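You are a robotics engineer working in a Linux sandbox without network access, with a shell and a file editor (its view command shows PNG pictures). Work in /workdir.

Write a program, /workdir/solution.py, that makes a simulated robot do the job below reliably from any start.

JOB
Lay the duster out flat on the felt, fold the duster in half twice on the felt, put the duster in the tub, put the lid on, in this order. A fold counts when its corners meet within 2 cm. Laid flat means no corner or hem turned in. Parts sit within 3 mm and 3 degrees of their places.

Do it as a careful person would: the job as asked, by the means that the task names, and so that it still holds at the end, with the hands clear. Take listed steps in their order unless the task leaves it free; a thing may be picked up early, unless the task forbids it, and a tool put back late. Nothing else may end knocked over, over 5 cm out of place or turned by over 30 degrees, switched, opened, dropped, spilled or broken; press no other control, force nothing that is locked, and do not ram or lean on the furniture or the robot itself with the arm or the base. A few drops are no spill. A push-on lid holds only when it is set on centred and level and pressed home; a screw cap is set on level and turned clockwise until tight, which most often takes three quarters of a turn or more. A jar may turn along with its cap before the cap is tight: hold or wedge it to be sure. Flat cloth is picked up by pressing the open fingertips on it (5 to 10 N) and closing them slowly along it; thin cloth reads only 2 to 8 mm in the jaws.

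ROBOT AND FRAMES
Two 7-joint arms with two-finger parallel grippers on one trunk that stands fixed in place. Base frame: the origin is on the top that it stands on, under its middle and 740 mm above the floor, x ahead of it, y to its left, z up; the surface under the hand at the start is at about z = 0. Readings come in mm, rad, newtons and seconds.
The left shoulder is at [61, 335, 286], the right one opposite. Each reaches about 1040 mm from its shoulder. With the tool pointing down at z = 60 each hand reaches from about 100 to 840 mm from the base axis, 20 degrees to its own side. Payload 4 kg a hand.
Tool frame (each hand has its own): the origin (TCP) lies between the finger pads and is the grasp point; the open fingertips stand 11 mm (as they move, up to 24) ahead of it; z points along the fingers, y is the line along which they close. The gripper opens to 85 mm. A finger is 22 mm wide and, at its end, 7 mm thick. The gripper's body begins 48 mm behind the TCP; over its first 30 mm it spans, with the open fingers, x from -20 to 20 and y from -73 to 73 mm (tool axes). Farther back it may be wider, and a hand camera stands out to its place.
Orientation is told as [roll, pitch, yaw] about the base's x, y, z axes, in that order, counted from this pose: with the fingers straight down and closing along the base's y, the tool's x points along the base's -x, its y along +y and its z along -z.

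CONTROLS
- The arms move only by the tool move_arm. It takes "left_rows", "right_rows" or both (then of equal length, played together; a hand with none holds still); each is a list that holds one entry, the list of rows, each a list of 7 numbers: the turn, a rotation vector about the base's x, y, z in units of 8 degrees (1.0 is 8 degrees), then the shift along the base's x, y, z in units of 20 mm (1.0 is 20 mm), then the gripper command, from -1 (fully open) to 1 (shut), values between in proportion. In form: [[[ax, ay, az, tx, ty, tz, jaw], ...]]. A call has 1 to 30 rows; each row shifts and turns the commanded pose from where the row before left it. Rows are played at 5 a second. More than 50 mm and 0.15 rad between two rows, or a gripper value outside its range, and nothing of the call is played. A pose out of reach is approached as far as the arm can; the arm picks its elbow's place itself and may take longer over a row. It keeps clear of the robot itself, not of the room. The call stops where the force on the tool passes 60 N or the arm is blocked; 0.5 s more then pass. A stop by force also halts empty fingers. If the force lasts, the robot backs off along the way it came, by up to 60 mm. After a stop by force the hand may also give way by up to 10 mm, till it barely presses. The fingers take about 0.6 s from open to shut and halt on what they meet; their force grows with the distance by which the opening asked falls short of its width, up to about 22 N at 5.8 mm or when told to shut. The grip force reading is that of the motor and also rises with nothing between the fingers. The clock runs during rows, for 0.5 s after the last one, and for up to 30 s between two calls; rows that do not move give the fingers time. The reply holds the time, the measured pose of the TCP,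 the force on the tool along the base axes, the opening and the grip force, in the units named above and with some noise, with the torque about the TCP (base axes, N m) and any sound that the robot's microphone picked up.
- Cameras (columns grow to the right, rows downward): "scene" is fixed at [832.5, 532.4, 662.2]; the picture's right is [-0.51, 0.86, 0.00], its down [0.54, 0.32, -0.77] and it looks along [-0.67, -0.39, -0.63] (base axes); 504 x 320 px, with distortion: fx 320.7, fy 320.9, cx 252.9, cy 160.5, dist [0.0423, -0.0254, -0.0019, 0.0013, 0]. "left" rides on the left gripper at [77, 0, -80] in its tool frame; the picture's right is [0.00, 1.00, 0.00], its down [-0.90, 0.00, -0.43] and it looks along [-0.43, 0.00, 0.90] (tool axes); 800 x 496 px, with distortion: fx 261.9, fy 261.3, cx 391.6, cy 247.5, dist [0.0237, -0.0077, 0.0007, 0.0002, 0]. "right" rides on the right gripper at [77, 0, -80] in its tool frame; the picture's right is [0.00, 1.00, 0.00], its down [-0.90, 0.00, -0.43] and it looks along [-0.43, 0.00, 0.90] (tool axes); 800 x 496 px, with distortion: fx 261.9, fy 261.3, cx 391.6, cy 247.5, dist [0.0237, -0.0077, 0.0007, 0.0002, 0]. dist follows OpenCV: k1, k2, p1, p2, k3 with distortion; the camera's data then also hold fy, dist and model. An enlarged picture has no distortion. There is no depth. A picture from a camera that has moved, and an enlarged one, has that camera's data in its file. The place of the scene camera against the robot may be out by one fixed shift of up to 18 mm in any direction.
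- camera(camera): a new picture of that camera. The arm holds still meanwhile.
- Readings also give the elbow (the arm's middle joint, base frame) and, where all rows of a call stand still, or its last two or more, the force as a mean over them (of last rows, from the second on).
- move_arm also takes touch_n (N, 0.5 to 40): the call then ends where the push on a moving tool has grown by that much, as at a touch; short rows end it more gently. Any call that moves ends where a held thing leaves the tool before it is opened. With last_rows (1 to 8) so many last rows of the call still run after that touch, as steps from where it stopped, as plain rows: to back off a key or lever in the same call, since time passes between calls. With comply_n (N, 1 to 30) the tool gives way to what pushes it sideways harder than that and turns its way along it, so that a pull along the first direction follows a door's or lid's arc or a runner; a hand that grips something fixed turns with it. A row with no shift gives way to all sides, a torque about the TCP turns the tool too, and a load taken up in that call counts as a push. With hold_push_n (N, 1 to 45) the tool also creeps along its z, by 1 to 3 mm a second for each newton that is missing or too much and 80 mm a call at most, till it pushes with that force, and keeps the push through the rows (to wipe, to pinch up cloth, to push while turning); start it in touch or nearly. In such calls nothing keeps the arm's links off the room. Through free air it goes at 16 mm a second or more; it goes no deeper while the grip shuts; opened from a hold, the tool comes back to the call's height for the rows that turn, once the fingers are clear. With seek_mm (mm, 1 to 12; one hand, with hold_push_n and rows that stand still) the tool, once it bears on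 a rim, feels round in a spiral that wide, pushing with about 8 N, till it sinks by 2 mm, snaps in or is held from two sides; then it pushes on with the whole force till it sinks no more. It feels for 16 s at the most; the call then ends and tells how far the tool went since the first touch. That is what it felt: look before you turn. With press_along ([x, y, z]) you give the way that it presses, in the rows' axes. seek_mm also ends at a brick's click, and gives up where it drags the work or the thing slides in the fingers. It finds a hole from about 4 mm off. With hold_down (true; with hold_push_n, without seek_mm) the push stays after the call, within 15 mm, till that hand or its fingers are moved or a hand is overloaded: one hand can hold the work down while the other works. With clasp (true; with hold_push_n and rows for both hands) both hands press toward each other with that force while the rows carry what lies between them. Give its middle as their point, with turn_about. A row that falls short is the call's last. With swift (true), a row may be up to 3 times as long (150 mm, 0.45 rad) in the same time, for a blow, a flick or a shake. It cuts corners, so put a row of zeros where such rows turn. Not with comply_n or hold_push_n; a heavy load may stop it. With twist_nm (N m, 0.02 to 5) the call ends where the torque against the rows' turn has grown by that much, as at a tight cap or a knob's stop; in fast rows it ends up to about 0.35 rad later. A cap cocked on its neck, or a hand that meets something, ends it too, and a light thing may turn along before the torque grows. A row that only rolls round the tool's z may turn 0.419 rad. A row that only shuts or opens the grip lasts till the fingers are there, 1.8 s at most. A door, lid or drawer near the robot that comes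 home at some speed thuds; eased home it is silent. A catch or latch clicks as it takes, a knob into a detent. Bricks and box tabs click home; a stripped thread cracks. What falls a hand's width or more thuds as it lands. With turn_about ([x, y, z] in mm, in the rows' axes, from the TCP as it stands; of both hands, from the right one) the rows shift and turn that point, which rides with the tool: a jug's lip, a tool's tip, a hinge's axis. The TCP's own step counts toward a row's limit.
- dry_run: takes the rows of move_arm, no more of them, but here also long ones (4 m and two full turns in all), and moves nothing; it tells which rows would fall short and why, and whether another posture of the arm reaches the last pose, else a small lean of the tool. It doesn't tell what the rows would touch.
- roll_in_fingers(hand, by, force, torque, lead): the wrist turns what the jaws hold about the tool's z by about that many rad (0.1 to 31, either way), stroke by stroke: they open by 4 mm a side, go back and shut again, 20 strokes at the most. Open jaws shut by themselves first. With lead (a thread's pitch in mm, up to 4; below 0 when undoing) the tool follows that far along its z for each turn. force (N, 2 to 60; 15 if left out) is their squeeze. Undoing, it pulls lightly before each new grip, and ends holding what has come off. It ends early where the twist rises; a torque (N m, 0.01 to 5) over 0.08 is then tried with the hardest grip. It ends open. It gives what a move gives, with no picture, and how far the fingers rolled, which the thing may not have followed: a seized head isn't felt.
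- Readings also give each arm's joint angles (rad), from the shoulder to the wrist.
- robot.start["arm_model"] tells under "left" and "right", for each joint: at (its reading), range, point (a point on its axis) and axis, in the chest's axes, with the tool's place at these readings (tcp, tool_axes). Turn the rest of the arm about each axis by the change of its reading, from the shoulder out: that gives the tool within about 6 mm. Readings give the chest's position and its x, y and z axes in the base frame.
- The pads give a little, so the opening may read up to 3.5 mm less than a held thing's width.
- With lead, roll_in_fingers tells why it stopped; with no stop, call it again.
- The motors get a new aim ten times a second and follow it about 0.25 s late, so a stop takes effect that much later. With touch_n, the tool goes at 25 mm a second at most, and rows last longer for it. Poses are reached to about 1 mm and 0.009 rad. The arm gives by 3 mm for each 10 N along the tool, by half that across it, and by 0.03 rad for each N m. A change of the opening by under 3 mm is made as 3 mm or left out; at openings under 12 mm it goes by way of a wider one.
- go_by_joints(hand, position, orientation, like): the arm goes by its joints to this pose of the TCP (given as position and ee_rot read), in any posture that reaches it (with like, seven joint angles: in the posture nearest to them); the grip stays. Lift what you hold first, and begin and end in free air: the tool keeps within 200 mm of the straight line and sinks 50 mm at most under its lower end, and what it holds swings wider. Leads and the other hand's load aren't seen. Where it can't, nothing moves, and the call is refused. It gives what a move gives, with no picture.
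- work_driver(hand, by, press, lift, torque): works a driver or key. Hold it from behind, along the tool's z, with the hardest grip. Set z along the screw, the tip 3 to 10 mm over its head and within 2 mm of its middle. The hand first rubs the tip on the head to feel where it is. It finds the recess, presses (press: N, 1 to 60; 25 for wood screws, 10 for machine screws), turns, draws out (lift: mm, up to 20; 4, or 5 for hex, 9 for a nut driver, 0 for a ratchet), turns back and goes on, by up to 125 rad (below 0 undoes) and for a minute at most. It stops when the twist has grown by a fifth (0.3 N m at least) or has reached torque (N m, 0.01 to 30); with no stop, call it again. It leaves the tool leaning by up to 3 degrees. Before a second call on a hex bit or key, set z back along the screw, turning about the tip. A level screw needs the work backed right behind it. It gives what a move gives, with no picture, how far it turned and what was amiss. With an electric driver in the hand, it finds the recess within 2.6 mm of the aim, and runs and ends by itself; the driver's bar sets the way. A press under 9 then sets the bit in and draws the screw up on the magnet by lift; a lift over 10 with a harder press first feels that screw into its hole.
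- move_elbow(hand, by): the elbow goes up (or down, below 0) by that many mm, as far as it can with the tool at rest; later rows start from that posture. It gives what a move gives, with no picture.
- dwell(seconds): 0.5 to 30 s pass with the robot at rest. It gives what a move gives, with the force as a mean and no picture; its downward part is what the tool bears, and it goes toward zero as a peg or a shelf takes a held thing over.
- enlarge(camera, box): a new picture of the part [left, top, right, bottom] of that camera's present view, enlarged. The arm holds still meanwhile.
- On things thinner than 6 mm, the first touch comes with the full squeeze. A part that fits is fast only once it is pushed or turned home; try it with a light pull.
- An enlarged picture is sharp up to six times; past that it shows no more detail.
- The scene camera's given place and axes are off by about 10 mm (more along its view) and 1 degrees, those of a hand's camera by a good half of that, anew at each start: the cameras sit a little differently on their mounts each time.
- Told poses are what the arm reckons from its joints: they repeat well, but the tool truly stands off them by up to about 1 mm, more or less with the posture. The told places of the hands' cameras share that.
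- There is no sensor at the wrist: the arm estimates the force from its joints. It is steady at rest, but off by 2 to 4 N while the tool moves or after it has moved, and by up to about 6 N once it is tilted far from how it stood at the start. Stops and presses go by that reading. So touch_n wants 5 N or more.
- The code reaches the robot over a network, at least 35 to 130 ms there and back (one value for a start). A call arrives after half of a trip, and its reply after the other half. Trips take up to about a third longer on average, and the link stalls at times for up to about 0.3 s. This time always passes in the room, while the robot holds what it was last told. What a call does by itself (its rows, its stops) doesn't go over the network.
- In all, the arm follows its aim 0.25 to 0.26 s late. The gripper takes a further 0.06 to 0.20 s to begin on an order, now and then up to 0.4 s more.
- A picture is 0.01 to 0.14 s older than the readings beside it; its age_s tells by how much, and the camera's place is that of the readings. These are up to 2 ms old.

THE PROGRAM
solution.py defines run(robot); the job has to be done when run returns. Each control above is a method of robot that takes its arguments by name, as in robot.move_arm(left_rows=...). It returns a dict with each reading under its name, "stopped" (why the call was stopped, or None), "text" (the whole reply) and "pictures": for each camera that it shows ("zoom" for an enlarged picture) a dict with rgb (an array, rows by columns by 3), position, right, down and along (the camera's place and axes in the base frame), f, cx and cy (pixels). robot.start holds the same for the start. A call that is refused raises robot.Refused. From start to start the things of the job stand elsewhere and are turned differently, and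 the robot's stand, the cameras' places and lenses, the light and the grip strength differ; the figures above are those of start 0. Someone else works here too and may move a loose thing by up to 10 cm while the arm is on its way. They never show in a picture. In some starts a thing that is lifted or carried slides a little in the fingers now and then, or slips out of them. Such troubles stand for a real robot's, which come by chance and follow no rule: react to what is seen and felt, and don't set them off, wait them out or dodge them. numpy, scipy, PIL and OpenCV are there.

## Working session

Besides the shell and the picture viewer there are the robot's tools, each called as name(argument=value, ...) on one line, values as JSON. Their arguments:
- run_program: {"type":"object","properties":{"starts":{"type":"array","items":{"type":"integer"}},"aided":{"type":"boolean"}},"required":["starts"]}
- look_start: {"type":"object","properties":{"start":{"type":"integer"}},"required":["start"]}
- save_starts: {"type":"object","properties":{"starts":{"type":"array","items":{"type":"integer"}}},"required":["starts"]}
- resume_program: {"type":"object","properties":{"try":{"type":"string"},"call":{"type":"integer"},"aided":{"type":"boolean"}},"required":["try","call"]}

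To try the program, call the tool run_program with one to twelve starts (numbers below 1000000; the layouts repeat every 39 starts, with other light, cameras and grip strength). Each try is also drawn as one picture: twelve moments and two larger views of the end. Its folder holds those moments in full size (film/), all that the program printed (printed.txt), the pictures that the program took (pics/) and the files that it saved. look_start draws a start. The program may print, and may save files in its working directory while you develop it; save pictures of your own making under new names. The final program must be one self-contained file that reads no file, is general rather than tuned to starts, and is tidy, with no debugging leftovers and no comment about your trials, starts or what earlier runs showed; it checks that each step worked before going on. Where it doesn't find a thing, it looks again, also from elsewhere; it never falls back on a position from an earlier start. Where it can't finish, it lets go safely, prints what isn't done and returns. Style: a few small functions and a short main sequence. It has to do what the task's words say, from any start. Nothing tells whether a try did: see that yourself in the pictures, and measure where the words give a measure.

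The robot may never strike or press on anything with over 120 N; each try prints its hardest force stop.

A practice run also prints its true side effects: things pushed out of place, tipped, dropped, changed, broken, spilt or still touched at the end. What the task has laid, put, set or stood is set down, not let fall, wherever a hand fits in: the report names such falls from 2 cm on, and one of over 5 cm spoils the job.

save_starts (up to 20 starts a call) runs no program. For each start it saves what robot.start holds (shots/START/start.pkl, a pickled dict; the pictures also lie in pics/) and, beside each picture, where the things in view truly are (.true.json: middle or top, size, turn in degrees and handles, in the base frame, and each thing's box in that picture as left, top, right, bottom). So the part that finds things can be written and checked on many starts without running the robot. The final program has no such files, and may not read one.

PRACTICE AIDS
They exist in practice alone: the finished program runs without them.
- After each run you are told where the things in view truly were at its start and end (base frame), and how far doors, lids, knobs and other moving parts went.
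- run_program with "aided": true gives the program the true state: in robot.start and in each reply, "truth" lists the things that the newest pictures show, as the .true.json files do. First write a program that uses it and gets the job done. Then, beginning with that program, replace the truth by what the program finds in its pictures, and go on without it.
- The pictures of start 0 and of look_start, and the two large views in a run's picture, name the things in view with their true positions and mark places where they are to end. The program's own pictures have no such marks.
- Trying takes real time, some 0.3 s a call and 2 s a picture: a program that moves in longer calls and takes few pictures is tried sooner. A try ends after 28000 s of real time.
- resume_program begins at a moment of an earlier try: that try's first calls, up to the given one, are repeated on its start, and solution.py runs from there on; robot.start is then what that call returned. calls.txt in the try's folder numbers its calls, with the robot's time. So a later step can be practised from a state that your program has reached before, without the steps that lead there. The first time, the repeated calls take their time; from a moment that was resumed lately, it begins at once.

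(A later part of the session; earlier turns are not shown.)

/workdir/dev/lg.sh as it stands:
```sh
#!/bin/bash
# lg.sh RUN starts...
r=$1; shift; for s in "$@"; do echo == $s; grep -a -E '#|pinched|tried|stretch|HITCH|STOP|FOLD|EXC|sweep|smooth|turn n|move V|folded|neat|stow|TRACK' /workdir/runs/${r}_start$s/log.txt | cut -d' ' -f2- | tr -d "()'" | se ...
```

run_program(starts=[2,12,14,15,21,5,6,9,17,20,8,1], aided=true)

```text
start 2: the program ran to its end; ended at 900 s after 462 calls; force stops 0; side effects: none; picture: runs/097_start2/film.png
truly, at the start (base frame, mm): duster middle [199.0, 77.0, 17.0], its own corners [[311.0, 62.0, 5.0], [261.0, -10.0, 6.0], [125.0, 131.0, 1.0], [252.0, 153.0, 4.0]], 29% lying open; felt top [474.0, 276.0, 0.0], turned 45.0 degrees; duster tub top [768.0, 477.0, 4.0], turned 46.0 degrees; tub middle [768.0, 477.0, 25.0], turned 46.0 degrees; tub lid middle [545.0, 630.0, 17.0], turned -54.0 degrees
truly, at the end (base frame, mm): duster middle [424.0, 308.0, 2.0], its own corners [[218.0, 297.0, 7.0], [437.0, 106.0, 6.0], [625.0, 319.0, 7.0], [416.0, 509.0, 6.0]], 97% lying open; felt top [474.0, 276.0, 0.0], turned 45.0 degrees; duster tub top [768.0, 477.0, 4.0], turned 46.0 degrees; tub middle [768.0, 477.0, 25.0], turned 46.0 degrees; tub lid middle [545.0, 630.0, 17.0], turned -54.0 degrees
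[113] HITCH 40 the pinch did not hold
[361] HITCH 100 the pinch did not hold
[402] HITCH 117 the pinch did not hold
[726] HITCH 256 the pinch took nothing
[1066] HITCH 378 the duster slipped out of the fingers
[1115] HITCH 395 the pinch took nothing
[1343] EXC SystemError('time limit') [('run', 1511), ('fold_and_stow', 1386), ('flatten', 1070), ('tidy', 1046), ('outline', 1564), ('outline', 655), ('look_down', 1560), ('look_down', 630), ('view_from', 597), ('go', 555), ('travel', 528), ('can_follow', 395), ('g', 1533)]
[1343] end t 900.2 calls 463 [(0.26), (0.26), (0.31), (0.74), (0.75), (0.74), (0.91), (0.92), (0.97), (0.97), (0.97), (0.97), (0.98), (0.98), (0.98), (0.97), (0.97), (0.98), (0.98), (0.98), (0.69), (0.69), (0.98), (0.98), (0.98), (0.28), (0.27), (0.46), (0.95), (0.96)]

start 12: the program ran to its end; ended at 901 s after 473 calls; force stops 0; side effects: duster is still touched; picture: runs/097_start12/film.png
truly, at the start (base frame, mm): duster middle [196.0, 121.0, 17.0], its own corners [[274.0, 128.0, 1.0], [261.0, 52.0, 13.0], [118.0, 163.0, 1.0], [214.0, 217.0, 1.0]], 25% lying open; felt top [474.0, 276.0, 0.0], turned 45.0 degrees; duster tub top [760.0, 438.0, 4.0], turned 44.0 degrees; tub middle [760.0, 438.0, 25.0], turned 44.0 degrees; tub lid middle [449.0, 588.0, 17.0], turned 120.0 degrees
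truly, at the end (base frame, mm): duster middle [582.0, 180.0, 9.0], its own corners [[539.0, 269.0, 1.0], [489.0, 13.0, 1.0], [540.0, 124.0, 1.0], [708.0, 298.0, 1.0]], 38% lying open; felt top [474.0, 276.0, 0.0], turned 45.0 degrees; duster tub top [763.0, 440.0, 4.0], turned 44.0 degrees; tub middle [763.0, 440.0, 25.0], turned 44.0 degrees; tub lid middle [449.0, 588.0, 17.0], turned 120.0 degrees
[111] HITCH 31 the pinch took nothing
[576] HITCH 157 the duster slipped out of the fingers
[942] HITCH 269 the duster slipped out of the fingers
[1231] HITCH 355 the pinch took nothing
[1279] HITCH 370 the pinch took nothing
[1327] HITCH 386 the duster slipped out of the fingers
[1621] EXC SystemError('time limit') [('run', 1511), ('fold_and_stow', 1386), ('flatten', 1079), ('spread', 949), ('pinch', 1558), ('pinch', 802), ('rub', 440), ('play', 403), ('g', 1533)]
[1621] end t 900.6 calls 474 [(0.23), (0.23), (0.47), (0.57), (0.57), (0.96), (0.96), (0.25), (0.39), (0.43), (0.86), (0.9), (0.39), (0.53), (0.85), (0.65), (0.66), (0.67), (0.67), (0.31), (0.52), (0.4), (0.37)]

start 14: the program ran to its end; ended at 901 s after 480 calls; force stops 0; side effects: duster is still touched; picture: runs/097_start14/film.png
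truly, at the start (base frame, mm): duster middle [205.0, 68.0, 17.0], its own corners [[305.0, 94.0, 1.0], [298.0, 15.0, 13.0], [117.0, 94.0, 1.0], [231.0, 167.0, 4.0]], 28% lying open; felt top [474.0, 276.0, 0.0], turned 45.0 degrees; duster tub top [724.0, 378.0, 4.0], turned -41.0 degrees; tub middle [724.0, 378.0, 25.0], turned -41.0 degrees; tub lid middle [499.0, 596.0, 17.0], turned -126.0 degrees
truly, at the end (base frame, mm): duster middle [598.0, 131.0, 228.0], its own corners [[503.0, 38.0, 340.0], [603.0, 142.0, 305.0], [646.0, 250.0, 157.0], [542.0, 73.0, 81.0]], 17% lying open; felt top [474.0, 276.0, 0.0], turned 45.0 degrees; duster tub top [724.0, 378.0, 4.0], turned -41.0 degrees; tub middle [724.0, 378.0, 25.0], turned -41.0 degrees; tub lid middle [499.0, 596.0, 17.0], turned -126.0 degrees
[332] HITCH 111 the pinch took nothing
[414]   folded? 297 1 n144 len 148 wid 306 way 15 [11, 296, 13, 292, 301, 288]
[514] HITCH 168 the halves do not come out even
[523]   folded? 297 1 n177 len 152 wid 299 way 15 [6, 290, 10, 290, 295, 285]
[652]   folded? 148 0 n210 len 173 wid 170 way 105 [17, 66, 51, 33, 82, 17]
[766] HITCH 241 the pinch took nothing
[1193] HITCH 358 the pinch did not hold
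[1250] HITCH 375 the pinch did not hold
[1367] HITCH 411 the duster slipped out of the fingers
[1499] HITCH 455 the duster slipped out of the fingers
[1593] EXC SystemError('time limit') [('run', 1511), ('fold_and_stow', 1386), ('flatten', 1079), ('spread', 954), ('hang', 822), ('can_follow', 395), ('g', 1533)]
[1593] end t 900.8 calls 481 [(0.26), (0.6), (0.94), (0.96), (0.76), (0.98), (0.98), (0.49), (0.47), (0.28), (0.3), (0.3), (0.37), (0.42), (0.44), (0.53), (0.52), (0.52), (0.84), (0.3), (0.45), (0.37)]

start 15: the program ran to its end; ended at 920 s after 499 calls; force stops 0; side effects: duster is still touched; picture: runs/097_start15/film.png
truly, at the start (base frame, mm): duster middle [176.0, 56.0, 16.0], its own corners [[275.0, 8.0, 5.0], [200.0, -45.0, 7.0], [136.0, 123.0, 1.0], [200.0, 140.0, 1.0]], 27% lying open; felt top [474.0, 276.0, 0.0], turned 45.0 degrees; duster tub top [737.0, 459.0, 4.0], turned 53.0 degrees; tub middle [737.0, 459.0, 25.0], turned 53.0 degrees; tub lid middle [426.0, 598.0, 17.0], turned -125.0 degrees
truly, at the end (base frame, mm): duster middle [471.0, 273.0, 3.0], its own corners [[281.0, 222.0, 5.0], [449.0, 446.0, 20.0], [661.0, 327.0, 1.0], [498.0, 82.0, 1.0]], 88% lying open; felt top [474.0, 276.0, 0.0], turned 45.0 degrees; duster tub top [737.0, 459.0, 4.0], turned 53.0 degrees; tub middle [737.0, 459.0, 25.0], turned 53.0 degrees; tub lid middle [427.0, 604.0, 17.0], turned -124.0 degrees
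[317] HITCH 64 the left hand did not get there: stopped in row 3 (left hand): the arm was blocked (upper arm on something outside); the commanded pose is now the measured one
[365] HITCH 97 the pinch took nothing
[402] HITCH 113 the pinch took nothing
[434] HITCH 129 the pinch took nothing
[540] HITCH 167 the pinch took nothing
[670] HITCH 227 the right hand did not get there: stopped in row 16 (left hand): the arm was blocked (upper arm on something outside); the commanded pose is now the measured one
[1022] HITCH 347 the pinch took nothing
[1511] EXC SystemError('time limit') [('run', 1511), ('fold_and_stow', 1386), ('fold_once', 1228), ('pinch_middle', 1211), ('lopsidedness', 1651), ('lopsidedness', 1198), ('picture', 589), ('g', 1533)]
[1511] end t 920.2 calls 500 [(0.25), (0.3), (0.46), (0.47), (0.48), (0.49), (0.5), (0.51), (0.93), (0.91), (0.4), (0.4), (0.9), (0.91), (0.67), (0.67), (0.66), (0.62), (0.93), (0.94), (0.96), (0.96), (0.96), (0.96), (0.96), (0.97)]

start 21: the program ran to its end; ended at 905 s after 484 calls; force stops 0; side effects: none; picture: runs/097_start21/film.png
truly, at the start (base frame, mm): duster middle [192.0, -4.0, 17.0], its own corners [[281.0, -25.0, 1.0], [234.0, -95.0, 14.0], [105.0, 62.0, 1.0], [249.0, 45.0, 6.0]], 26% lying open; felt top [474.0, 276.0, 0.0], turned 45.0 degrees; duster tub top [738.0, 358.0, 4.0], turned 139.0 degrees; tub middle [738.0, 358.0, 25.0], turned 139.0 degrees; tub lid middle [461.0, 581.0, 17.0], turned -172.0 degrees
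truly, at the end (base frame, mm): duster middle [461.0, 251.0, 2.0], its own corners [[655.0, 195.0, 9.0], [509.0, 444.0, 1.0], [257.0, 302.0, 1.0], [411.0, 56.0, 1.0]], 97% lying open; felt top [474.0, 276.0, 0.0], turned 45.0 degrees; duster tub top [794.0, 440.0, 4.0], turned 139.0 degrees; tub middle [794.0, 440.0, 25.0], turned 139.0 degrees; tub lid middle [461.0, 585.0, 17.0], turned -172.0 degrees
[434] HITCH 122 the pinch took nothing
[702] HITCH 227 the duster lies out of reach
[1076]   folded? 297 0 n361 len 152 wid 312 way 15 [294, 20, 284, 14, 292, 286]
[1307]   TRACK tub 99 lid 0
[1443] EXC SystemError('time limit') [('run', 1511), ('fold_and_stow', 1386), ('fold_once', 1227), ('hover', 789), ('<genexpr>', 789), ('picture', 589), ('g', 1533)]
[1443] end t 905.3 calls 485 [(0.23), (0.48), (0.78), (0.72), (0.75), (0.77), (0.7), (0.9), (0.93), (0.93), (0.94), (0.94), (0.94), (0.92), (0.93), (0.61), (0.61), (0.96), (0.96), (0.98), (0.48), (0.45), (0.51), (0.93), (0.94), (0.96)]

start 5: the program ran to its end; ended at 900 s after 508 calls; force stops 0; side effects: none; picture: runs/097_start5/film.png
truly, at the start (base frame, mm): duster middle [-101.0, -161.0, 16.0], its own corners [[-20.0, -154.0, 1.0], [-18.0, -230.0, 16.0], [-194.0, -141.0, 1.0], [-150.0, -82.0, 1.0]], 27% lying open; felt top [262.0, 64.0, 0.0], turned 45.0 degrees; duster tub top [517.0, 169.0, 4.0], turned 37.0 degrees; tub middle [517.0, 169.0, 25.0], turned 37.0 degrees; tub lid middle [263.0, 504.0, 17.0], turned 76.0 degrees
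truly, at the end (base frame, mm): duster middle [244.0, 55.0, 2.0], its own corners [[168.0, -133.0, 1.0], [432.0, -13.0, 1.0], [313.0, 239.0, 8.0], [92.0, 115.0, 1.0]], 96% lying open; felt top [262.0, 64.0, 0.0], turned 45.0 degrees; duster tub top [517.0, 169.0, 4.0], turned 37.0 degrees; tub middle [517.0, 169.0, 25.0], turned 37.0 degrees; tub lid middle [263.0, 504.0, 17.0], turned 76.0 degrees
[83] HITCH 31 no clear way for the left and right arm
[319] HITCH 84 the pinch took nothing
[350] HITCH 99 the pinch took nothing
[452] HITCH 133 the pinch took nothing
[599] HITCH 189 the duster has been moved
[638] HITCH 210 the duster has been moved
[764] HITCH 269 the duster has been moved
[802] HITCH 290 the duster has been moved
[817] HITCH 301 the duster has been moved
[882] HITCH 320 the pinch took nothing
[899] HITCH 333 the duster has been moved
[911] HITCH 344 the duster has been moved
[1004] HITCH 385 the duster has been moved
[1035] HITCH 406 the duster has been moved
[1046] HITCH 417 the duster has been moved
[1057] HITCH 428 the duster has been moved
[1069] HITCH 439 the duster has been moved
[1083] HITCH 450 the duster has been moved
[1097] HITCH 461 the duster has been moved
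[1110] HITCH 472 the duster has been moved
[1122] HITCH 484 the duster has been moved
[1134] HITCH 495 the duster has been moved
[1148] EXC SystemError('time limit') [('run', 1511), ('fold_and_stow', 1386), ('flatten', 1076), ('untuck', 1056), ('turn_over', 1636), ('turn_over', 1007), ('pinch', 1558), ('pinch', 801), ('touch_down', 795), ('feel', 425), ('play', 403), ('g', 1533)]
[1148] end t 900.4 calls 509 [(0.25), (0.24), (0.29), (0.48), (0.51), (0.51), (0.48), (0.5), (0.95), (0.97), (0.97), (0.97), (0.96), (0.95), (0.95), (0.96), (0.96), (0.97), (0.96), (0.97), (0.96), (0.9), (0.9), (0.9), (0.95), (0.95), (0.95), (0.95), (0.95), (0.95), (0.95), (0.95), (0.95), (0.95), (0.95), (0.95), (0.95)]

start 6: the program ran to its end; ended at 902 s after 497 calls; force stops 0; side effects: duster is still touched; picture: runs/097_start6/film.png
truly, at the start (base frame, mm): duster middle [-54.0, -112.0, 15.0], its own corners [[45.0, -84.0, 1.0], [36.0, -164.0, 2.0], [-136.0, -92.0, 1.0], [-100.0, -30.0, 1.0]], 27% lying open; felt top [262.0, 64.0, 0.0], turned 45.0 degrees; duster tub top [514.0, 185.0, 4.0], turned 55.0 degrees; tub middle [514.0, 185.0, 25.0], turned 55.0 degrees; tub lid middle [307.0, 389.0, 17.0], turned -67.0 degrees
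truly, at the end (base frame, mm): duster middle [220.0, -13.0, 2.0], its own corners [[115.0, 81.0, 2.0], [183.0, 161.0, 6.0], [401.0, -27.0, 1.0], [317.0, -130.0, 1.0]], 65% lying open; felt top [262.0, 64.0, 0.0], turned 45.0 degrees; duster tub top [514.0, 185.0, 4.0], turned 55.0 degrees; tub middle [514.0, 185.0, 25.0], turned 55.0 degrees; tub lid middle [307.0, 389.0, 17.0], turned -67.0 degrees
[78] HITCH 40 no clear way for the left and right arm
[567] HITCH 168 the duster slipped out of the fingers
[605] HITCH 182 the right hand did not get there: None
[738] HITCH 240 the left hand did not get there: None
[1118]   folded? 297 0 n357 len 159 wid 313 way 16 [295, 21, 293, 52, 315, 274]
[1505] HITCH 475 the pinch took nothing
[1586] EXC SystemError('time limit') [('run', 1511), ('fold_and_stow', 1386), ('flatten', 1079), ('spread', 956), ('wipe_off', 1647), ('wipe_off', 834), ('rub', 440), ('play', 403), ('g', 1533)]
[1586] end t 902.2 calls 498 [(0.23), (0.24), (0.29), (0.33), (0.36), (0.54), (0.88), (0.93), (0.96), (0.88), (0.96), (0.97), (0.97), (0.95), (0.97), (0.51), (0.49), (0.96), (0.96), (0.98), (0.98), (0.68), (0.68), (0.68)]

start 9: the program ran to its end; ended at 901 s after 446 calls; force stops 0; side effects: none; picture: runs/097_start9/film.png
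truly, at the start (base frame, mm): duster middle [-87.0, -156.0, 17.0], its own corners [[17.0, -188.0, 2.0], [-40.0, -250.0, 10.0], [-147.0, -93.0, 1.0], [-55.0, -49.0, 1.0]], 29% lying open; felt top [262.0, 64.0, 0.0], turned 45.0 degrees; duster tub top [584.0, 226.0, 4.0], turned 48.0 degrees; tub middle [584.0, 226.0, 25.0], turned 48.0 degrees; tub lid middle [325.0, 392.0, 17.0], turned 85.0 degrees
truly, at the end (base frame, mm): duster middle [248.0, 87.0, 2.0], its own corners [[194.0, -105.0, 1.0], [427.0, 37.0, 2.0], [307.0, 286.0, 1.0], [58.0, 141.0, 8.0]], 96% lying open; felt top [262.0, 64.0, 0.0], turned 45.0 degrees; tub middle [584.0, 226.0, 25.0], turned 48.0 degrees; tub lid middle [325.0, 392.0, 17.0], turned 85.0 degrees
[82] HITCH 32 no clear way for the right and left arm
[539] HITCH 161 the pinch took nothing
[670]   folded? 297 1 n205 len 153 wid 309 way -15 [21, 291, 14, 294, 305, 280]
[797] HITCH 232 the ridge was missed
[816]   folded? 297 0 n240 len 156 wid 251 way -15 [24, 229, 12, 239, 251, 217]
[848] HITCH 248 the pinch took nothing
[892] HITCH 263 the pinch took nothing
[932] HITCH 278 the pinch took nothing
[965] HITCH 293 the pinch took nothing
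[1030] HITCH 312 the duster slipped out of the fingers
[1100] HITCH 330 the pinch took nothing
[1226] HITCH 362 the pinch did not hold
[1473] EXC SystemError('time limit') [('run', 1511), ('fold_and_stow', 1386), ('flatten', 1070), ('tidy', 1042), ('sweep_corners', 1035), ('sweep_out', 1634), ('sweep_out', 992), ('touch_down', 794), ('follow', 410), ('play', 403), ('g', 1533)]
[1473] end t 901.1 calls 447 [(0.26), (0.26), (0.38), (0.81), (0.92), (0.93), (0.95), (0.95), (0.93), (0.97), (0.49), (0.37), (0.38), (0.39), (0.4), (0.41), (0.22), (0.23), (0.5), (0.5), (0.51), (0.66), (0.95)]

start 17: the program ran to its end; ended at 903 s after 443 calls; force stops 0; side effects: none; picture: runs/097_start17/film.png
truly, at the start (base frame, mm): duster middle [-36.0, -181.0, 16.0], its own corners [[57.0, -204.0, 1.0], [5.0, -274.0, 11.0], [-106.0, -128.0, 1.0], [-29.0, -97.0, 1.0]], 26% lying open; felt top [262.0, 64.0, 0.0], turned 45.0 degrees; duster tub top [513.0, 195.0, 4.0], turned 53.0 degrees; tub middle [513.0, 195.0, 25.0], turned 53.0 degrees; tub lid middle [269.0, 378.0, 17.0], turned 35.0 degrees
truly, at the end (base frame, mm): duster middle [175.0, 2.0, 8.0], its own corners [[143.0, 17.0, 1.0], [244.0, 42.0, 2.0], [89.0, -13.0, 14.0], [85.0, -77.0, 1.0]], 44% lying open; felt top [262.0, 64.0, 0.0], turned 45.0 degrees; duster tub top [513.0, 195.0, 4.0], turned 53.0 degrees; tub middle [513.0, 195.0, 25.0], turned 53.0 degrees; tub lid middle [271.0, 400.0, 17.0], turned 33.0 degrees
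[1112]   folded? 297 1 n346 len 146 wid 301 way 14 [11, 293, 13, 295, 292, 297]
[1283]   folded? 148 1 n371 len 152 wid 154 way 74 [16, 3, 11, 16, 14, 12]
[1308]   stow pinch left 6.4 [17, 4, 13, 13, 14, 14] l(298,89,6 y-202 l0)
[1327]   at rim None None [29, 9, 21, 30, 33, 25]
[1341]   at rim None None [39, 15, 14, 50, 51, 21]
[1354]   at rim None None [25, 15, 19, 44, 35, 31]
[1369]   at rim None None [20, 10, 18, 39, 28, 27]
[1389]   neat? 0 n400 149x159 fill 0.87 out 8 [22, 13, 18, 22, 19, 27]
[1518] HITCH 427 there is no way to lay the duster from this hold
[1564] EXC SystemError('time limit') [('run', 1511), ('fold_and_stow', 1386), ('flatten', 1079), ('spread', 948), ('hover', 788), ('go', 555), ('travel', 534), ('follow', 410), ('play', 403), ('g', 1533)]
[1564] end t 903.5 calls 444 [(0.25), (0.37), (0.82), (0.91), (0.92), (0.92), (0.92), (0.92), (0.65), (0.66), (0.95), (0.96), (0.93), (0.94), (0.73), (0.96), (0.96), (0.49), (0.25), (0.32), (0.43)]

start 20: the program ran to its end; ended at 901 s after 466 calls; force stops 0; side effects: duster is still touched; picture: runs/097_start20/film.png
truly, at the start (base frame, mm): duster middle [150.0, -48.0, 16.0], its own corners [[227.0, -60.0, 1.0], [183.0, -131.0, 3.0], [115.0, 4.0, 1.0], [189.0, 35.0, 2.0]], 25% lying open; felt top [403.0, 205.0, 0.0], turned 45.0 degrees; duster tub top [648.0, 342.0, 4.0], turned 53.0 degrees; tub middle [648.0, 342.0, 25.0], turned 53.0 degrees; tub lid middle [413.0, 512.0, 17.0], turned 80.0 degrees
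truly, at the end (base frame, mm): duster middle [202.0, 313.0, 190.0], its own corners [[283.0, 437.0, 75.0], [249.0, 425.0, 206.0], [118.0, 181.0, 246.0], [123.0, 207.0, 83.0]], 13% lying open; felt top [403.0, 205.0, 0.0], turned 45.0 degrees; duster tub top [647.0, 402.0, 4.0], turned 54.0 degrees; tub middle [647.0, 402.0, 25.0], turned 54.0 degrees; tub lid middle [413.0, 512.0, 17.0], turned 80.0 degrees
[181] HITCH 51 the pinch took nothing
[324]   TRACK tub 60 lid 0
[725] HITCH 202 the duster slipped out of the fingers
[867] HITCH 245 the pinch took nothing
[909] HITCH 262 the pinch took nothing
[945] HITCH 277 the pinch took nothing
[1494] EXC SystemError('time limit') [('run', 1511), ('fold_and_stow', 1386), ('flatten', 1076), ('untuck', 1056), ('turn_over', 1636), ('turn_over', 1010), ('follow', 410), ('play', 403), ('g', 1533)]
[1494] end t 900.7 calls 467 [(0.23), (0.48), (0.51), (0.43), (0.75), (0.88), (0.22), (0.32), (0.51), (0.34), (0.82), (0.82), (0.85), (0.86), (0.93), (0.93), (0.88), (0.91), (0.63), (0.65), (0.93), (0.95), (0.95), (0.95)]

start 8: the program ran to its end; ended at 903 s after 492 calls; force stops 1, the hardest at 60 N; side effects: duster is still touched; picture: runs/097_start8/film.png
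truly, at the start (base frame, mm): duster middle [253.0, -220.0, 16.0], its own corners [[282.0, -286.0, 1.0], [217.0, -311.0, 17.0], [247.0, -143.0, 1.0], [325.0, -231.0, 2.0]], 26% lying open; felt top [417.0, -474.0, 0.0], turned -45.0 degrees; duster tub top [603.0, -748.0, 4.0], turned 51.0 degrees; tub middle [603.0, -748.0, 25.0], turned 51.0 degrees; tub lid middle [782.0, -469.0, 17.0], turned -114.0 degrees
truly, at the end (base frame, mm): duster middle [415.0, -451.0, 1.0], its own corners [[620.0, -439.0, 4.0], [427.0, -659.0, 2.0], [237.0, -476.0, 1.0], [408.0, -281.0, 0.0]], 97% lying open; felt top [417.0, -474.0, 0.0], turned -45.0 degrees; duster tub top [603.0, -748.0, 4.0], turned 51.0 degrees; tub middle [603.0, -748.0, 25.0], turned 51.0 degrees; tub lid middle [782.0, -469.0, 17.0], turned -114.0 degrees
[208] HITCH 51 the pinch took nothing
[514] HITCH 140 the duster lies out of reach
[633] HITCH 196 the duster lies out of reach
[772] HITCH 259 the duster lies out of reach
[834] HITCH 283 the pinch took nothing
[843] HITCH 291 the duster lies out of reach
[953] HITCH 332 the duster lies out of reach
[1178] HITCH 429 the duster lies out of reach
[1250] HITCH 453 the pinch took nothing
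[1262] HITCH 461 the duster lies out of reach
[1356] EXC SystemError('time limit') [('run', 1511), ('fold_and_stow', 1386), ('flatten', 1070), ('tidy', 1042), ('sweep_corners', 1035), ('sweep_out', 1634), ('sweep_out', 994), ('follow', 410), ('play', 403), ('g', 1533)]
[1356] end t 903.3 calls 493 [(0.24), (0.6), (0.61), (0.76), (0.88), (0.91), (0.93), (0.93), (0.94), (0.94), (0.95), (0.95), (0.96), (0.96), (0.97), (0.97), (0.97), (0.98), (0.98), (0.92), (0.95), (0.95), (0.95), (0.93), (0.77), (0.94), (0.96), (0.96), (0.96), (0.97), (0.97), (0.96)]

start 1: the program ran to its end; ended at 900 s after 433 calls; force stops 0; side effects: none; picture: runs/097_start1/film.png
truly, at the start (base frame, mm): duster middle [-148.0, 120.0, 18.0], its own corners [[-137.0, 37.0, 1.0], [-218.0, 61.0, 6.0], [-107.0, 194.0, 1.0], [-67.0, 81.0, 1.0]], 27% lying open; felt top [134.0, -191.0, 0.0], turned -45.0 degrees; duster tub top [278.0, -461.0, 4.0], turned 129.0 degrees; tub middle [278.0, -461.0, 25.0], turned 129.0 degrees; tub lid middle [447.0, -245.0, 17.0], turned -117.0 degrees
truly, at the end (base frame, mm): duster middle [168.0, -139.0, 8.0], its own corners [[22.0, -141.0, 10.0], [167.0, -186.0, 4.0], [341.0, -107.0, 1.0], [147.0, -228.0, 1.0]], 41% lying open; felt top [134.0, -191.0, 0.0], turned -45.0 degrees; duster tub top [281.0, -468.0, 4.0], turned 128.0 degrees; tub middle [281.0, -468.0, 25.0], turned 128.0 degrees; tub lid middle [452.0, -247.0, 17.0], turned -117.0 degrees
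[98] HITCH 45 there is no way to lay the duster from this hold
[527] HITCH 150 the pinch took nothing
[610] HITCH 172 the left hand did not get there: None
[821] HITCH 228 the pinch took nothing
[1033]   TRACK tub 5 lid 0
[1305] HITCH 353 there is no way to lay the duster from this hold
[1342] HITCH 369 there is no way to lay the duster from this hold
[1499] HITCH 416 there is no way to lay the duster from this hold
[1539] HITCH 431 there is no way to lay the duster from this hold
[1546] EXC SystemError('time limit') [('run', 1511), ('fold_and_stow', 1386), ('flatten', 1083), ('set_down', 1600), ('set_down', 855), ('play', 403), ('g', 1533)]
[1546] end t 900.1 calls 434 [(0.25), (0.25), (0.45), (0.41), (0.41), (0.48), (0.49), (0.5), (0.29), (0.38), (0.39), (0.33), (0.37), (0.4), (0.71), (0.65), (0.64), (0.66), (0.42), (0.37), (0.4)]
```

```bash
cd /workdir; grep -a -h lopsided runs/097_start*/log.txt | cut -d' ' -f4- | cut -c1-150; bash dev/lg.sh 097 2 12 14
```

```text
lopsided r n143 z70 -7 tilt 2 lean 0.00 open 46.8 [(-276, 143), (-270, -142), (17, 140), (22, -142)]
lopsided l n144 z71 2 tilt -2 lean 0.00 open 46.4 [(-22, 143), (-16, -142), (271, 140), (276, -142)]
lopsided r n148 z2 -10 tilt -0 lean 0.01 open 2.0 [(-276, -117), (-276, 125), (16, -128), (17, 122)]
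lopsided l n149 z1 13 tilt 5 lean 0.01 open 2.0 [(-22, -116), (-22, 126), (270, -127), (270, 123)]
lopsided r n155 z2 0 tilt -5 lean 0.02 open 3.2 [(-275, -109), (-275, 123), (16, -116), (19, 122)]
lopsided l n156 z1 4 tilt 0 lean 0.00 open 2.8 [(-22, -115), (-22, 117), (269, -122), (272, 117)]
lopsided l n130 z70 2 tilt 3 lean 0.00 open 45.6 [(-273, -143), (-271, 149), (15, 146), (21, -145)]
lopsided r n131 z70 -7 tilt 3 lean 0.12 open 44.3 [(-21, -143), (-19, 149), (267, 146), (274, -145)]
lopsided l n135 z1 -1 tilt 3 lean 0.00 open 1.9 [(-274, 126), (-271, -126), (15, 126), (24, -129)]
lopsided r n136 z3 -8 tilt 2 lean 0.12 open 4.0 [(-24, 125), (-21, -127), (265, 125), (274, -130)]
lopsided l n150 z69 -2 tilt -2 lean 0.13 open 45.9 [(118, -148), (119, 145), (126, 153), (128, -143)]
lopsided l n154 z2 9 tilt 2 lean 0.12 open 3.1 [(107, -146), (112, 143), (113, -141), (114, 150)]
lopsided l n160 z2 20 tilt 2 lean 0.12 open 2.5 [(99, 136), (99, 142), (102, -148), (108, -142)]
lopsided l n166 z2 -29 tilt 2 lean 0.12 open 2.5 [(92, 131), (93, 126), (95, -160), (98, -155)]
lopsided l n183 z70 2 tilt 4 lean 0.13 open 45.9 [(117, -145), (120, -140), (121, 150), (122, 145)]
lopsided l n187 z2 -15 tilt 4 lean 0.12 open 3.1 [(103, -142), (106, -137), (107, 146), (110, 140)]
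lopsided l n193 z2 8 tilt 2 lean 0.13 open 3.7 [(83, -141), (86, -136), (102, 145), (106, 141)]
lopsided r n199 z7 13 tilt -2 lean 0.30 open 3.7 [(18, -134), (26, -120), (33, 99), (35, 101)]
lopsided l n200 z13 -3 tilt -3 lean 0.13 open 3.7 [(100, -123), (108, -110), (115, 110), (117, 111)]
lopsided l n495 z70 -3 tilt -2 lean 0.01 open 45.9 [(-22, -143), (-4, 130), (270, 147), (274, -145)]
lopsided r n496 z72 3 tilt 0 lean 0.01 open 46.5 [(-279, -143), (-260, 130), (14, 147), (17, -145)]
limit') [('run', 1511), ('fold_and_stow', 1386), ('fold_once', 1228), ('pinch_middle', 1211), ('lopsidedness', 1651), ('lopsidedness', 1198), ('pictur
lopsided r n332 z71 -1 tilt 2 lean 0.00 open 46.4 [(-20, -145), (-13, 143), (272, -147), (277, 138)]
lopsided l n333 z69 -4 tilt -2 lean 0.12 open 46.4 [(-283, -145), (-276, 143), (9, -147), (14, 138)]
lopsided r n337 z1 -1 tilt -2 lean 0.00 open 1.9 [(-14, -132), (-13, 127), (281, -122), (281, 117)]
lopsided l n338 z2 -2 tilt -0 lean 0.12 open 2.9 [(-277, -134), (-275, 126), (18, -123), (18, 115)]
lopsided l n351 z70 -6 tilt -3 lean 0.13 open 46.1 [(117, -146), (118, 147), (128, -150), (128, 145)]
lopsided l n355 z3 -1 tilt 5 lean 0.13 open 3.8 [(105, -142), (105, 147), (110, -146), (111, 141)]
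lopsided r n361 z7 2 tilt -3 lean 0.30 open 2.6 [(33, 120), (34, -114), (38, 114), (39, -116)]
lopsided l n362 z13 -2 tilt -2 lean 0.12 open 3.8 [(115, -112), (115, 122), (119, 116), (121, -114)]
lopsided r n364 z70 -9 tilt 3 lean 0.01 open 45.5 [(-277, -145), (-273, 145), (10, -143), (16, 140)]
lopsided l n365 z70 0 tilt 0 lean 0.01 open 46.0 [(-19, -145), (-14, 145), (269, -143), (275, 140)]
lopsided r n369 z2 -22 tilt -2 lean 0.01 open 4.0 [(-278, -129), (-269, 125), (13, -126), (23, 110)]
lopsided l n370 z2 -1 tilt 7 lean 0.01 open 4.4 [(-20, -128), (-11, 126), (271, -125), (281, 111)]
lopsided r n376 z1 -5 tilt -2 lean 0.00 open 3.3 [(-278, -121), (-270, 132), (12, -121), (21, 123)]
lopsided l n377 z2 8 tilt 2 lean 0.00 open 2.9 [(-20, -124), (-13, 129), (270, -124), (279, 119)]
lopsided r n347 z70 -7 tilt -0 lean 0.12 open 46.0 [(-21, 146), (-20, -146), (262, -143), (270, 136)]
lopsided l n348 z69 1 tilt 0 lean 0.00 open 46.0 [(-274, 146), (-272, -146), (9, -143), (17, 136)]
lopsided r n352 z2 -7 tilt 11 lean 0.12 open 2.0 [(-19, 131), (-15, -131), (273, -116), (273, 117)]
lopsided l n353 z1 9 tilt -2 lean 0.00 open 2.0 [(-271, 132), (-267, -130), (21, -115), (21, 118)]
lopsided r n329 z70 -5 tilt -2 lean 0.00 open 45.5 [(-24, 139), (-12, -150), (267, 145), (277, -147)]
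lopsided l n330 z69 4 tilt -0 lean 0.12 open 46.4 [(-286, 139), (-273, -150), (6, 145), (16, -147)]
lopsided r n334 z1 -15 tilt 2 lean 0.00 open 2.0 [(-29, 106), (-13, -131), (262, 129), (281, -122)]
lopsided l n335 z2 7 tilt -7 lean 0.12 open 2.9 [(-290, 104), (-273, -134), (1, 127), (21, -125)]
lopsided r n341 z1 2 tilt -3 lean 0.01 open 2.0 [(-25, 119), (-9, -127), (265, 134), (284, -112)]
lopsided l n342 z2 15 tilt -2 lean 0.12 open 2.0 [(-286, 112), (-269, -134), (5, 127), (23, -119)]
lopsided r n348 z1 -12 tilt -4 lean 0.01 open 2.3 [(-28, 109), (-5, -131), (263, 127), (288, -106)]
lopsided l n349 z3 3 tilt -7 lean 0.12 open 2.0 [(-288, 98), (-266, -142), (2, 116), (27, -117)]
lopsided r n148 z70 -3 tilt -4 lean 0.01 open 46.0 [(-22, 146), (-20, -146), (260, -125), (273, 138)]
lopsided l n149 z70 2 tilt 2 lean 0.12 open 46.4 [(-280, 146), (-279, -146), (1, -125), (14, 138)]
lopsided r n153 z1 3 tilt -2 lean 0.01 open 2.0 [(-23, 129), (-15, -129), (272, 118), (277, -117)]
lopsided l n154 z2 -17 tilt -7 lean 0.11 open 4.0 [(-280, 126), (-272, -132), (15, 115), (20, -120)]
lopsided r n184 z70 -3 tilt 5 lean 0.01 open 45.6 [(-20, 145), (-18, -145), (268, -149), (272, 142)]
lopsided l n185 z69 0 tilt -4 lean 0.12 open 46.4 [(-282, 145), (-279, -145), (6, -149), (10, 142)]
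lopsided r n189 z1 -5 tilt 0 lean 0.01 open 5.2 [(-22, 125), (-17, -127), (273, 107), (275, -121)]
lopsided l n190 z2 -13 tilt -5 lean 0.12 open 2.0 [(-283, 123), (-278, -129), (12, 104), (15, -123)]
lopsided r n196 z1 -7 tilt -0 lean 0.01 open 2.0 [(-23, 120), (-15, -124), (273, 111), (278, -114)]
lopsided l n197 z2 -4 tilt -7 lean 0.12 open 3.2 [(-284, 122), (-277, -122), (11, 114), (16, -112)]
lopsided l n211 z70 12 tilt -5 lean 0.14 open 46.4 [(110, -154), (122, 151), (125, 140), (126, -140)]
lopsided l n215 z2 43 tilt 4 lean 0.13 open 2.8 [(89, -151), (102, -136), (108, 144), (115, 136)]
lopsided l n221 z3 -14 tilt 2 lean 0.13 open 4.0 [(87, -165), (99, -150), (101, 126), (110, 121)]
lopsided l n227 z3 3 tilt 4 lean 0.12 open 3.2 [(70, -148), (83, -135), (96, 141), (104, 135)]
== 2

#1 n22 t37 0.256 V3 d4.7 36 [l 5.0 r 7.3] tried [l 4.0 r 3.5] HITCH 40 pinch did not hold 
#2 n56 t94 0.263 V3 d16.3 61 [l 7.9] tried [l 2.0] 
#3 n71 t129 0.305 V3 d2.9 76 [l 7.5 r 6.2] tried [r 2.4 l 2.4] st 0 158->229 2.0 2.0 
#4 n91 t172 0.736 V3 d3.6 96 [l 7.7 r 7.4] tried [l 2.4 r 2.0] HITCH 100 pinch did not hold 
#5 n108 t205 0.751 V3 d2.3 113 [l 6.4 r 7.3] tried [r 2.0 l 2.4] HITCH 117 pinch did not hold 
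#6 n125 t233 0.737 V3 d3.7 130 [l 7.5 r 7.9] tried [l 2.4 r 2.0] st 0 201->233 2.0 2.0 
#7 n145 t274 0.908 sweep n 145 17 sweep n 151 13 
#8 n160 t308 0.920 smooth n 160 
#9 n182 t354 0.966 sweep n 182 10 
#10 n191 t371 0.965 V3 d1.3 198 [l 6.6 r 7.2] tried [l 1.1 r 2.0] st 1 225->234 1.1 2.0 
#11 n211 t410 0.967 sweep n 211 12 
#12 n220 t428 0.965 smooth n 220 
#13 n235 t459 0.977 sweep n 235 11 
#14 n244 t476 0.976 smooth n 244 
#15 n247 t479 0.977 V3 d1.9 HITCH 256 pinch took nothing 
#16 n264 t506 0.974 sweep n 264 13 
#17 n274 t526 0.973 smooth n 274 
#18 n283 t545 0.981 sweep n 283 14 
#19 n292 t562 0.980 smooth n 292 
#20 n295 t564 0.980 turn n 295 V3 d0.0 302 [l 7.1 r 6.8] tried [l 2.0 r 2.0] 
#21 n311 t601 0.689 sweep n 311 11 
#22 n320 t615 0.691 V3 d0.5 326 [l 6.9 r 6.7] tried [l 2.0 r 2.0] st 0 230->257 2.0 1.5 
#23 n341 t658 0.980 sweep n 341 11 
#24 n350 t674 0.977 smooth n 350 
#25 n359 t693 0.984 368 [l 8.8 r 9.1] 375 [l 7.7 r 8.9] hitch: duster slipped out of fingers [fold_and_stow fold_once lay_crease follow] 378 HITCH 378 duster slipped out of fingers 
#26 n387 t759 0.280 V3 d1.6 HITCH 395 pinch took nothing 
#27 n403 t787 0.267 V3 d3.7 409 [l 7.1 r 7.4] tried [r 2.0 l 2.4] st 0 239->243 2.4 2.0 
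#28 n427 t831 0.463 V3 d3.2 432 [l 7.2 r 6.9] tried [l 2.0 r 2.0] st 0 230->239 2.0 2.0 
#29 n447 t870 0.950 sweep n 447 19 
#30 n456 t887 0.959 smooth n 456 LIMIT 
== 12

#1 n22 t34 0.227 V3 d4.9 HITCH 31 pinch took nothing 
#2 n40 t75 0.234 V3 d17.1 45 [l 8.5] tried [l 2.4] 
#3 n55 t108 0.471 V3 d1.3 60 [l 6.0 r 7.0] tried [r 2.8 l 3.2] st 0 237->284 3.2 2.8 
#4 n74 t145 0.565 V3 d0.6 79 [l 7.3 r 8.4] tried [l 1.6 r 2.4] 84 STOP row 8 left hand: held thing left tool st 0 220->247 0.0 2.4 
#5 n97 t188 0.565 V3 d3.6 102 [l 10.1 r 7.4] tried [l 2.0 r 2.0] st 0 208->235 2.0 2.0 
#6 n117 t229 0.958 smooth n 117 
#7 n138 t273 0.961 147 [l 8.0 r 9.4] 154 [l 8.1 r 8.0] hitch: duster slipped out of fingers [fold_and_stow fold_once lay_crease follow] 157 HITCH 157 duster slipped out of fingers 
#8 n171 t340 0.252 V3 d4.7 177 [l 6.4 r 6.2] tried [r 3.2 l 2.4] st 0 149->228 2.4 3.2 
#9 n195 t386 0.387 V3 d3.4 200 [l 7.6 r 7.5] tried [l 3.2 r 2.0] st 0 232->285 2.4 2.0 
#10 n217 t431 0.431 V3 d4.3 222 [l 7.4 r 6.5] tried [r 1.6 l 2.4] st 0 182->216 2.4 1.6 
#11 n237 t472 0.862 sweep n 237 12 sweep n 243 40 sweep n 249 19 
#12 n258 t511 0.901 V3 d0.4 265 [l 6.9 r 8.0] tried [l 2.4 r 2.0] hitch: duster slipped out of fingers [spread st stretch follow] 269 HITCH 269 duster slipped out of fingers 
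#13 n283 t545 0.390 V3 d4.3 288 [l 7.9 r 6.9] tried [l 2.4 r 10.8] st 0 191->194 2.4 10.8 
#14 n303 t586 0.528 V3 d3.3 308 [l 5.9 r 7.3] tried [r 2.8 l 2.0] st 0 190->199 2.0 2.8 
#15 n323 t623 0.849 turn n 323 V3 d0.0 330 [l 6.0 r 5.8] tried [l 2.4 r 2.0] 
#16 n339 t658 0.655 sweep n 339 17 
#17 n348 t672 0.658 V3 d1.5 HITCH 355 pinch took nothing 
#18 n363 t698 0.672 V3 d0.9 HITCH 370 pinch took nothing 
#19 n378 t723 0.668 V3 d0.8 383 [l 6.3 r 8.6] tried [r 2.0 l 2.4] HITCH 386 duster slipped out of fingers 
#20 n400 t760 0.313 V3 d4.3 405 [l 6.4 r 7.8] tried [r 2.0 l 2.8] st 0 229->274 2.8 2.0 
#21 n423 t800 0.517 V3 d2.5 429 [l 7.3 r 5.7] tried [l 2.0 r 2.0] 434 STOP row 9 right hand: held thing left tool st 0 200->235 2.0 0.4 
#22 n447 t846 0.397 V3 d4.9 452 [l 5.3 r 6.7] tried [r 2.0 l 2.4] st 0 244->285 2.4 2.0 
#23 n469 t890 0.370 V3 d3.9 LIMIT 
== 14

#1 n23 t32 0.262 V3 d5.1 30 [l 6.7 r 8.1] tried [l 1.9 r 2.8] st 0 125->132 1.9 2.8 
#2 n46 t76 0.601 V3 d3.3 52 [l 8.2 r 7.1] tried [r 1.6 l 2.5] st 0 218->243 2.5 1.6 
#3 n68 t121 0.944 sweep n 68 16 sweep n 75 20 
#4 n86 t154 0.959 smooth n 86 
#5 n104 t189 0.757 V3 d1.3 HITCH 111 pinch took nothing 
#6 n120 t222 0.979 smooth n 120 
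#7 n123 t224 0.978 134 [l 7.5 r 8.3] 
#8 n144 t271 0.492 folded? 297 1 n144 len 148 wid 306 way 15 [11 292] 153 [l 9.0] 159 [l 8.0] 165 [l 9.0] HITCH 168 halves do not come out even 
#9 n177 t340 0.469 folded? 297 1 n177 len 152 wid 299 way 15 [6 290] 186 [l 8.3] 192 [l 8.8] 
#10 n210 t410 0.278 folded? 148 0 n210 len 173 wid 170 way 105 [17 33] folded? 297 0 n210 len 165 wid 173 way 15 [17 33] V3 d5.2 217 [l 6.3 r 7.0] tried [l 2.5 r 1.6] st 0 109->113 2.5 1.6 
#11 n233 t452 0.301 V3 d3.2 HITCH 241 pinch took nothing 
#12 n249 t479 0.304 V3 d8.6 255 [l 6.4 r 7.5] tried [r 2.8 l 2.5] st 0 130->146 2.5 2.8 
#13 n275 t527 0.374 V3 d6.4 281 [l 7.2 r 6.2] tried [l 2.8 r 3.1] st 0 161->175 2.5 3.1 
#14 n300 t572 0.422 V3 d1.6 308 [l 8.0 r 6.2] tried [r 2.5 l 2.5] st 0 214->225 2.5 2.5 
#15 n328 t626 0.444 V3 d1.9 334 [l 7.6 r 7.0] tried [l 1.9 r 1.9] st 0 213->228 1.9 1.9 
#16 n349 t665 0.528 V3 d4.9 354 [l 5.9 r 5.3] tried [l 2.5 r 4.3] HITCH 358 pinch did not hold 
#17 n366 t692 0.517 V3 d3.9 371 [l 8.0 r 8.0] tried [l 2.8 r 2.8] HITCH 375 pinch did not hold 
#18 n383 t720 0.518 V3 d5.1 388 [l 8.3 r 5.7] tried [r 2.5 l 2.5] st 0 140->194 2.5 1.9 
#19 n403 t760 0.845 V3 d4.6 408 [l 7.8 r 6.9] tried [r 2.8 l 2.5] HITCH 411 duster slipped out of fingers 
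#20 n425 t799 0.295 V3 d4.5 430 [l 6.4 r 4.8] tried [r 1.9 l 2.8] st 0 273->285 2.8 1.9 
#21 n447 t839 0.451 V3 d5.3 452 [l 6.3 r 8.5] tried [l 2.5 r 1.9] HITCH 455 duster slipped out of fingers 
#22 n469 t880 0.369 V3 d3.4 474 [l 6.4 r 7.1] tried [l 1.9 r 6.8] st 0 169->182 1.9 1.9 LIMIT 
```

```bash
cd /workdir; grep -a -h -o "left_opening[^|]*| left_gripper_force[^|]*\|right_opening[^|]*| right_gripper_force[^|]*" runs/*/log.txt | sort | uniq -c | sort -k3 -n | head -40; grep -n "gripper_force" dev/*.py src_080/*.py | cut -c1-200 | head; sed -n '/n 36/,/#2/p' runs/097_start2/log.txt | cut -c1-200; grep -a -B6 -A3 "slipped" runs/097_start12/log.txt | cut -c1-200 | head -60
```

```text
      1 left_opening: 0.0 | left_gripper_force: 26.9 
      1 right_opening: 0.0 | right_gripper_force: 22.3 
      1 left_opening: 1.6 | left_gripper_force: 21.5 
      1 right_opening: 1.9 | right_gripper_force: 22.3 
      1 left_opening: 2.0 | left_gripper_force: 18.6 
      1 left_opening: 2.0 | left_gripper_force: 37.4 
      1 right_opening: 2.0 | right_gripper_force: 21.2 
      1 right_opening: 2.0 | right_gripper_force: 7.7 
      1 left_opening: 4.0 | left_gripper_force: 5.3 
      1 left_opening: 4.0 | left_gripper_force: 6.5 
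      1 left_opening: 26.0 | left_gripper_force: 0.1 
      1 right_opening: 29.6 | right_gripper_force: 0.1 
      1 left_opening: 30.4 | left_gripper_force: 0.1 
      1 right_opening: 43.6 | right_gripper_force: 0.2 
      3 right_opening: 43.6 | right_gripper_force: 0.0 
      3 right_opening: 43.6 | right_gripper_force: 0.1 
      1 left_opening: 44.0 | left_gripper_force: 0.1 
      1 left_opening: 44.4 | left_gripper_force: 0.2 
      1 right_opening: 44.4 | right_gripper_force: 0.0 
      1 left_opening: 44.6 | left_gripper_force: 0.0 
      1 left_opening: 45.2 | left_gripper_force: 0.0 
      1 right_opening: 45.6 | right_gripper_force: 0.1 
      1 left_opening: 51.7 | left_gripper_force: 0.1 
      1 right_opening: 52.0 | right_gripper_force: 0.9 
      1 right_opening: 72.4 | right_gripper_force: 0.1 
      1 left_opening: 84.7 | left_gripper_force: 0.1 
      1 left_opening: 84.8 | left_gripper_force: 0.0 
      4 left_opening: 85.1 | left_gripper_force: 0.0 
     10 left_opening: 85.1 | left_gripper_force: 0.1 
      2 right_opening: 85.3 | right_gripper_force: 0.1 
dev/e10.py:5:        own(b,h,t); Z=tc(b)@[1,1j,0]; log(t,np.round(along(Z-m,way)).astype(int).tolist(),A.state[h+'_opening'],A.state[h+'_gripper_force'],out=True)
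dev/e5.py:13:        snap(b,t,m+O,150,z); rel(b,way,t); log([(A.state[h+'_opening'],A.state[h+'_gripper_force']) for h in HANDS],out=True)
dev/mock.py:41:                was=st[h+'_opening']; st[h+'_opening']=max((1-r[6])*42.5,4.5); st[h+'_gripper_force']=20; st[h+'_contact_force']=[0,0,0]
src_080/c_motion.py:105:        return self.jaws[hand] == 0 and self.state[hand + '_gripper_force'] > 3 and self.state[hand + '_opening'] > 0.7
[92]   pinched n 36 [('l', 4.8, (3.6), 5.0), ('r', 4.0, (1.7), 7.3)]
[101]   wipe [('l', 4.4, '(210,143,6 y-254 l7)'), ('r', 3.5, '(108,109,5 y-106 l1)')]
[113] hitch: the pinch did not hold ['flatten', 'spread', 'try_hold', 'try_hold'] 40
[113]   tried [('l', 4.0), ('r', 3.5)]
[113] HITCH 40 the pinch did not hold
[118] hitch: no clear way for the left and right arm ['look_down', 'view_from', 'go', 'travel'] 45
[133] #2 n56 t94 area 0.263 open 0.29 6
[1022]   pinched n 368 [('l', 4.4, (1.6), 8.8), ('r', 4.0, (1.5), 9.1)]
[1023]   lopsided r n369 z2 -22 tilt -2 lean 0.01 open 4.0 [(-278, -129), (-269, 125), (13, -126), (23, 110)]
[1024]   lopsided l n370 z2 -1 tilt 7 lean 0.01 open 4.4 [(-20, -128), (-11, 126), (271, -125), (281, 111)]
[1024]   wipe [('r', 4.0, '(350,214,2 y-135 l0)'), ('l', 4.4, '(534,394,2 y-135 l0)')]
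[1053]   pinched n 375 [('l', 2.9, (1.7), 7.7), ('r', 3.3, (1.4), 8.9)]
[1055]   lopsided r n376 z1 -5 tilt -2 lean 0.00 open 3.3 [(-278, -121), (-270, 132), (12, -121), (21, 123)]
[1056]   lopsided l n377 z2 8 tilt 2 lean 0.00 open 2.9 [(-20, -124), (-13, 129), (270, -124), (279, 119)]
[1066] hitch: the duster slipped out of the fingers ['fold_and_stow', 'fold_once', 'lay_crease', 'follow'] 378
[1066] HITCH 378 the duster slipped out of the fingers
[1080] #26 n387 t759 area 0.280 open 0.29 [(135, -6), (99, -1), (86, 5), (81, 5), (122, -1)]
[532]   lopsided r n148 z2 -10 tilt -0 lean 0.01 open 2.0 [(-276, -117), (-276, 125), (16, -128), (17, 122)]
[533]   lopsided l n149 z1 13 tilt 5 lean 0.01 open 2.0 [(-22, -116), (-22, 126), (270, -127), (270, 123)]
[533]   wipe [('r', 2.0, '(336,214,2 y-149 l1)'), ('l', 2.0, '(554,344,1 y-149 l0)')]
[565]   pinched n 154 [('l', 2.8, (1.1), 8.1), ('r', 3.2, (1.5), 8.0)]
[566]   lopsided r n155 z2 0 tilt -5 lean 0.02 open 3.2 [(-275, -109), (-275, 123), (16, -116), (19, 122)]
[567]   lopsided l n156 z1 4 tilt 0 lean 0.00 open 2.8 [(-22, -115), (-22, 117), (269, -122), (272, 117)]
[576] hitch: the duster slipped out of the fingers ['fold_and_stow', 'fold_once', 'lay_crease', 'follow'] 157
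[576] HITCH 157 the duster slipped out of the fingers
[609] #8 n171 t340 area 0.252 open 0.26 [(110, 0), (91, 5), (137, -3), (42, 19), (146, 1)]
[611]   move V3 doubt 4.7 r(598,184,0 y-262 l14) l(463,296,0 y-154 l0) -> r(624,251,2 y-268 l35) l(501,377,2 y-160 l0) 0.9s
[630]   pinched n 177 [('l', 3.6, (3.3), 6.4), ('r', 3.6, (4.5), 6.2)]
--
[873]   sweep n 243 40
[892]   sweep n 249 19
[912] #12 n258 t511 area 0.901 open 0.9 [(135, 1), (90, 1), (92, 2), (93, 3)]
[912]   move V3 doubt 0.4 l(411,413,0 y-143 l7) r(346,169,0 y-55 l0) -> l(466,391,2 y-174 l0) r(284,217,2 y-86 l0) 0.5s
[927]   pinched n 265 [('l', 2.4, (2.5), 6.9), ('r', 2.0, (1.6), 8.0)]
[930]   tried [('l', 2.4), ('r', 2.0)]
[942] hitch: the duster slipped out of the fingers ['spread', 'stretch', 'stretch', 'follow'] 269
[942] HITCH 269 the duster slipped out of the fingers
[966] #13 n283 t545 area 0.390 open 0.4 6
[967]   move V3 doubt 4.3 l(436,242,0 y-259 l0) r(584,89,0 y-181 l0) -> l(310,210,2 y-258 l7) r(460,59,2 y-180 l0) 1.1s
[983]   pinched n 288 [('l', 2.8, (1.5), 7.9), ('r', 10.8, (1.6), 6.9)]
--
[1279] hitch: the pinch took nothing ['flatten', 'spread', 'pinch', 'pinch'] 370
[1279] HITCH 370 the pinch took nothing
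[1291] #19 n378 t723 area 0.668 open 0.67 [(93, 1), (101, 0), (116, 5), (130, 0), (101, -1)]
[1292]   move V3 doubt 0.8 r(344,138,0 y-206 l0) l(584,215,0 y-295 l0) -> r(635,243,2 y-103 l28) l(508,460,2 y-193 l7) 1.1s
[1311]   pinched n 383 [('l', 2.4, (1.0), 6.3), ('r', 2.0, (1.6), 8.6)]
[1316]   tried [('r', 2.0), ('l', 2.4)]
[1327] hitch: the duster slipped out of the fingers ['flatten', 'spread', 'hang', 'follow'] 386
[1327] HITCH 386 the duster slipped out of the fingers
[1353] #20 n400 t760 area 0.313 open 0.32 [(87, 4), (79, -1), (142, -1), (140, -1), (115, -4)]
[1354]   move V3 doubt 4.3 r(368,101,0 y-173 l0) l(486,304,0 y-151 l0) -> r(559,133,2 y-155 l0) l(608,362,2 y-133 l0) 1.0s
[1371]   pinched n 405 [('l', 3.2, (1.5), 6.4), ('r', 4.0, (3.7), 7.8)]
```

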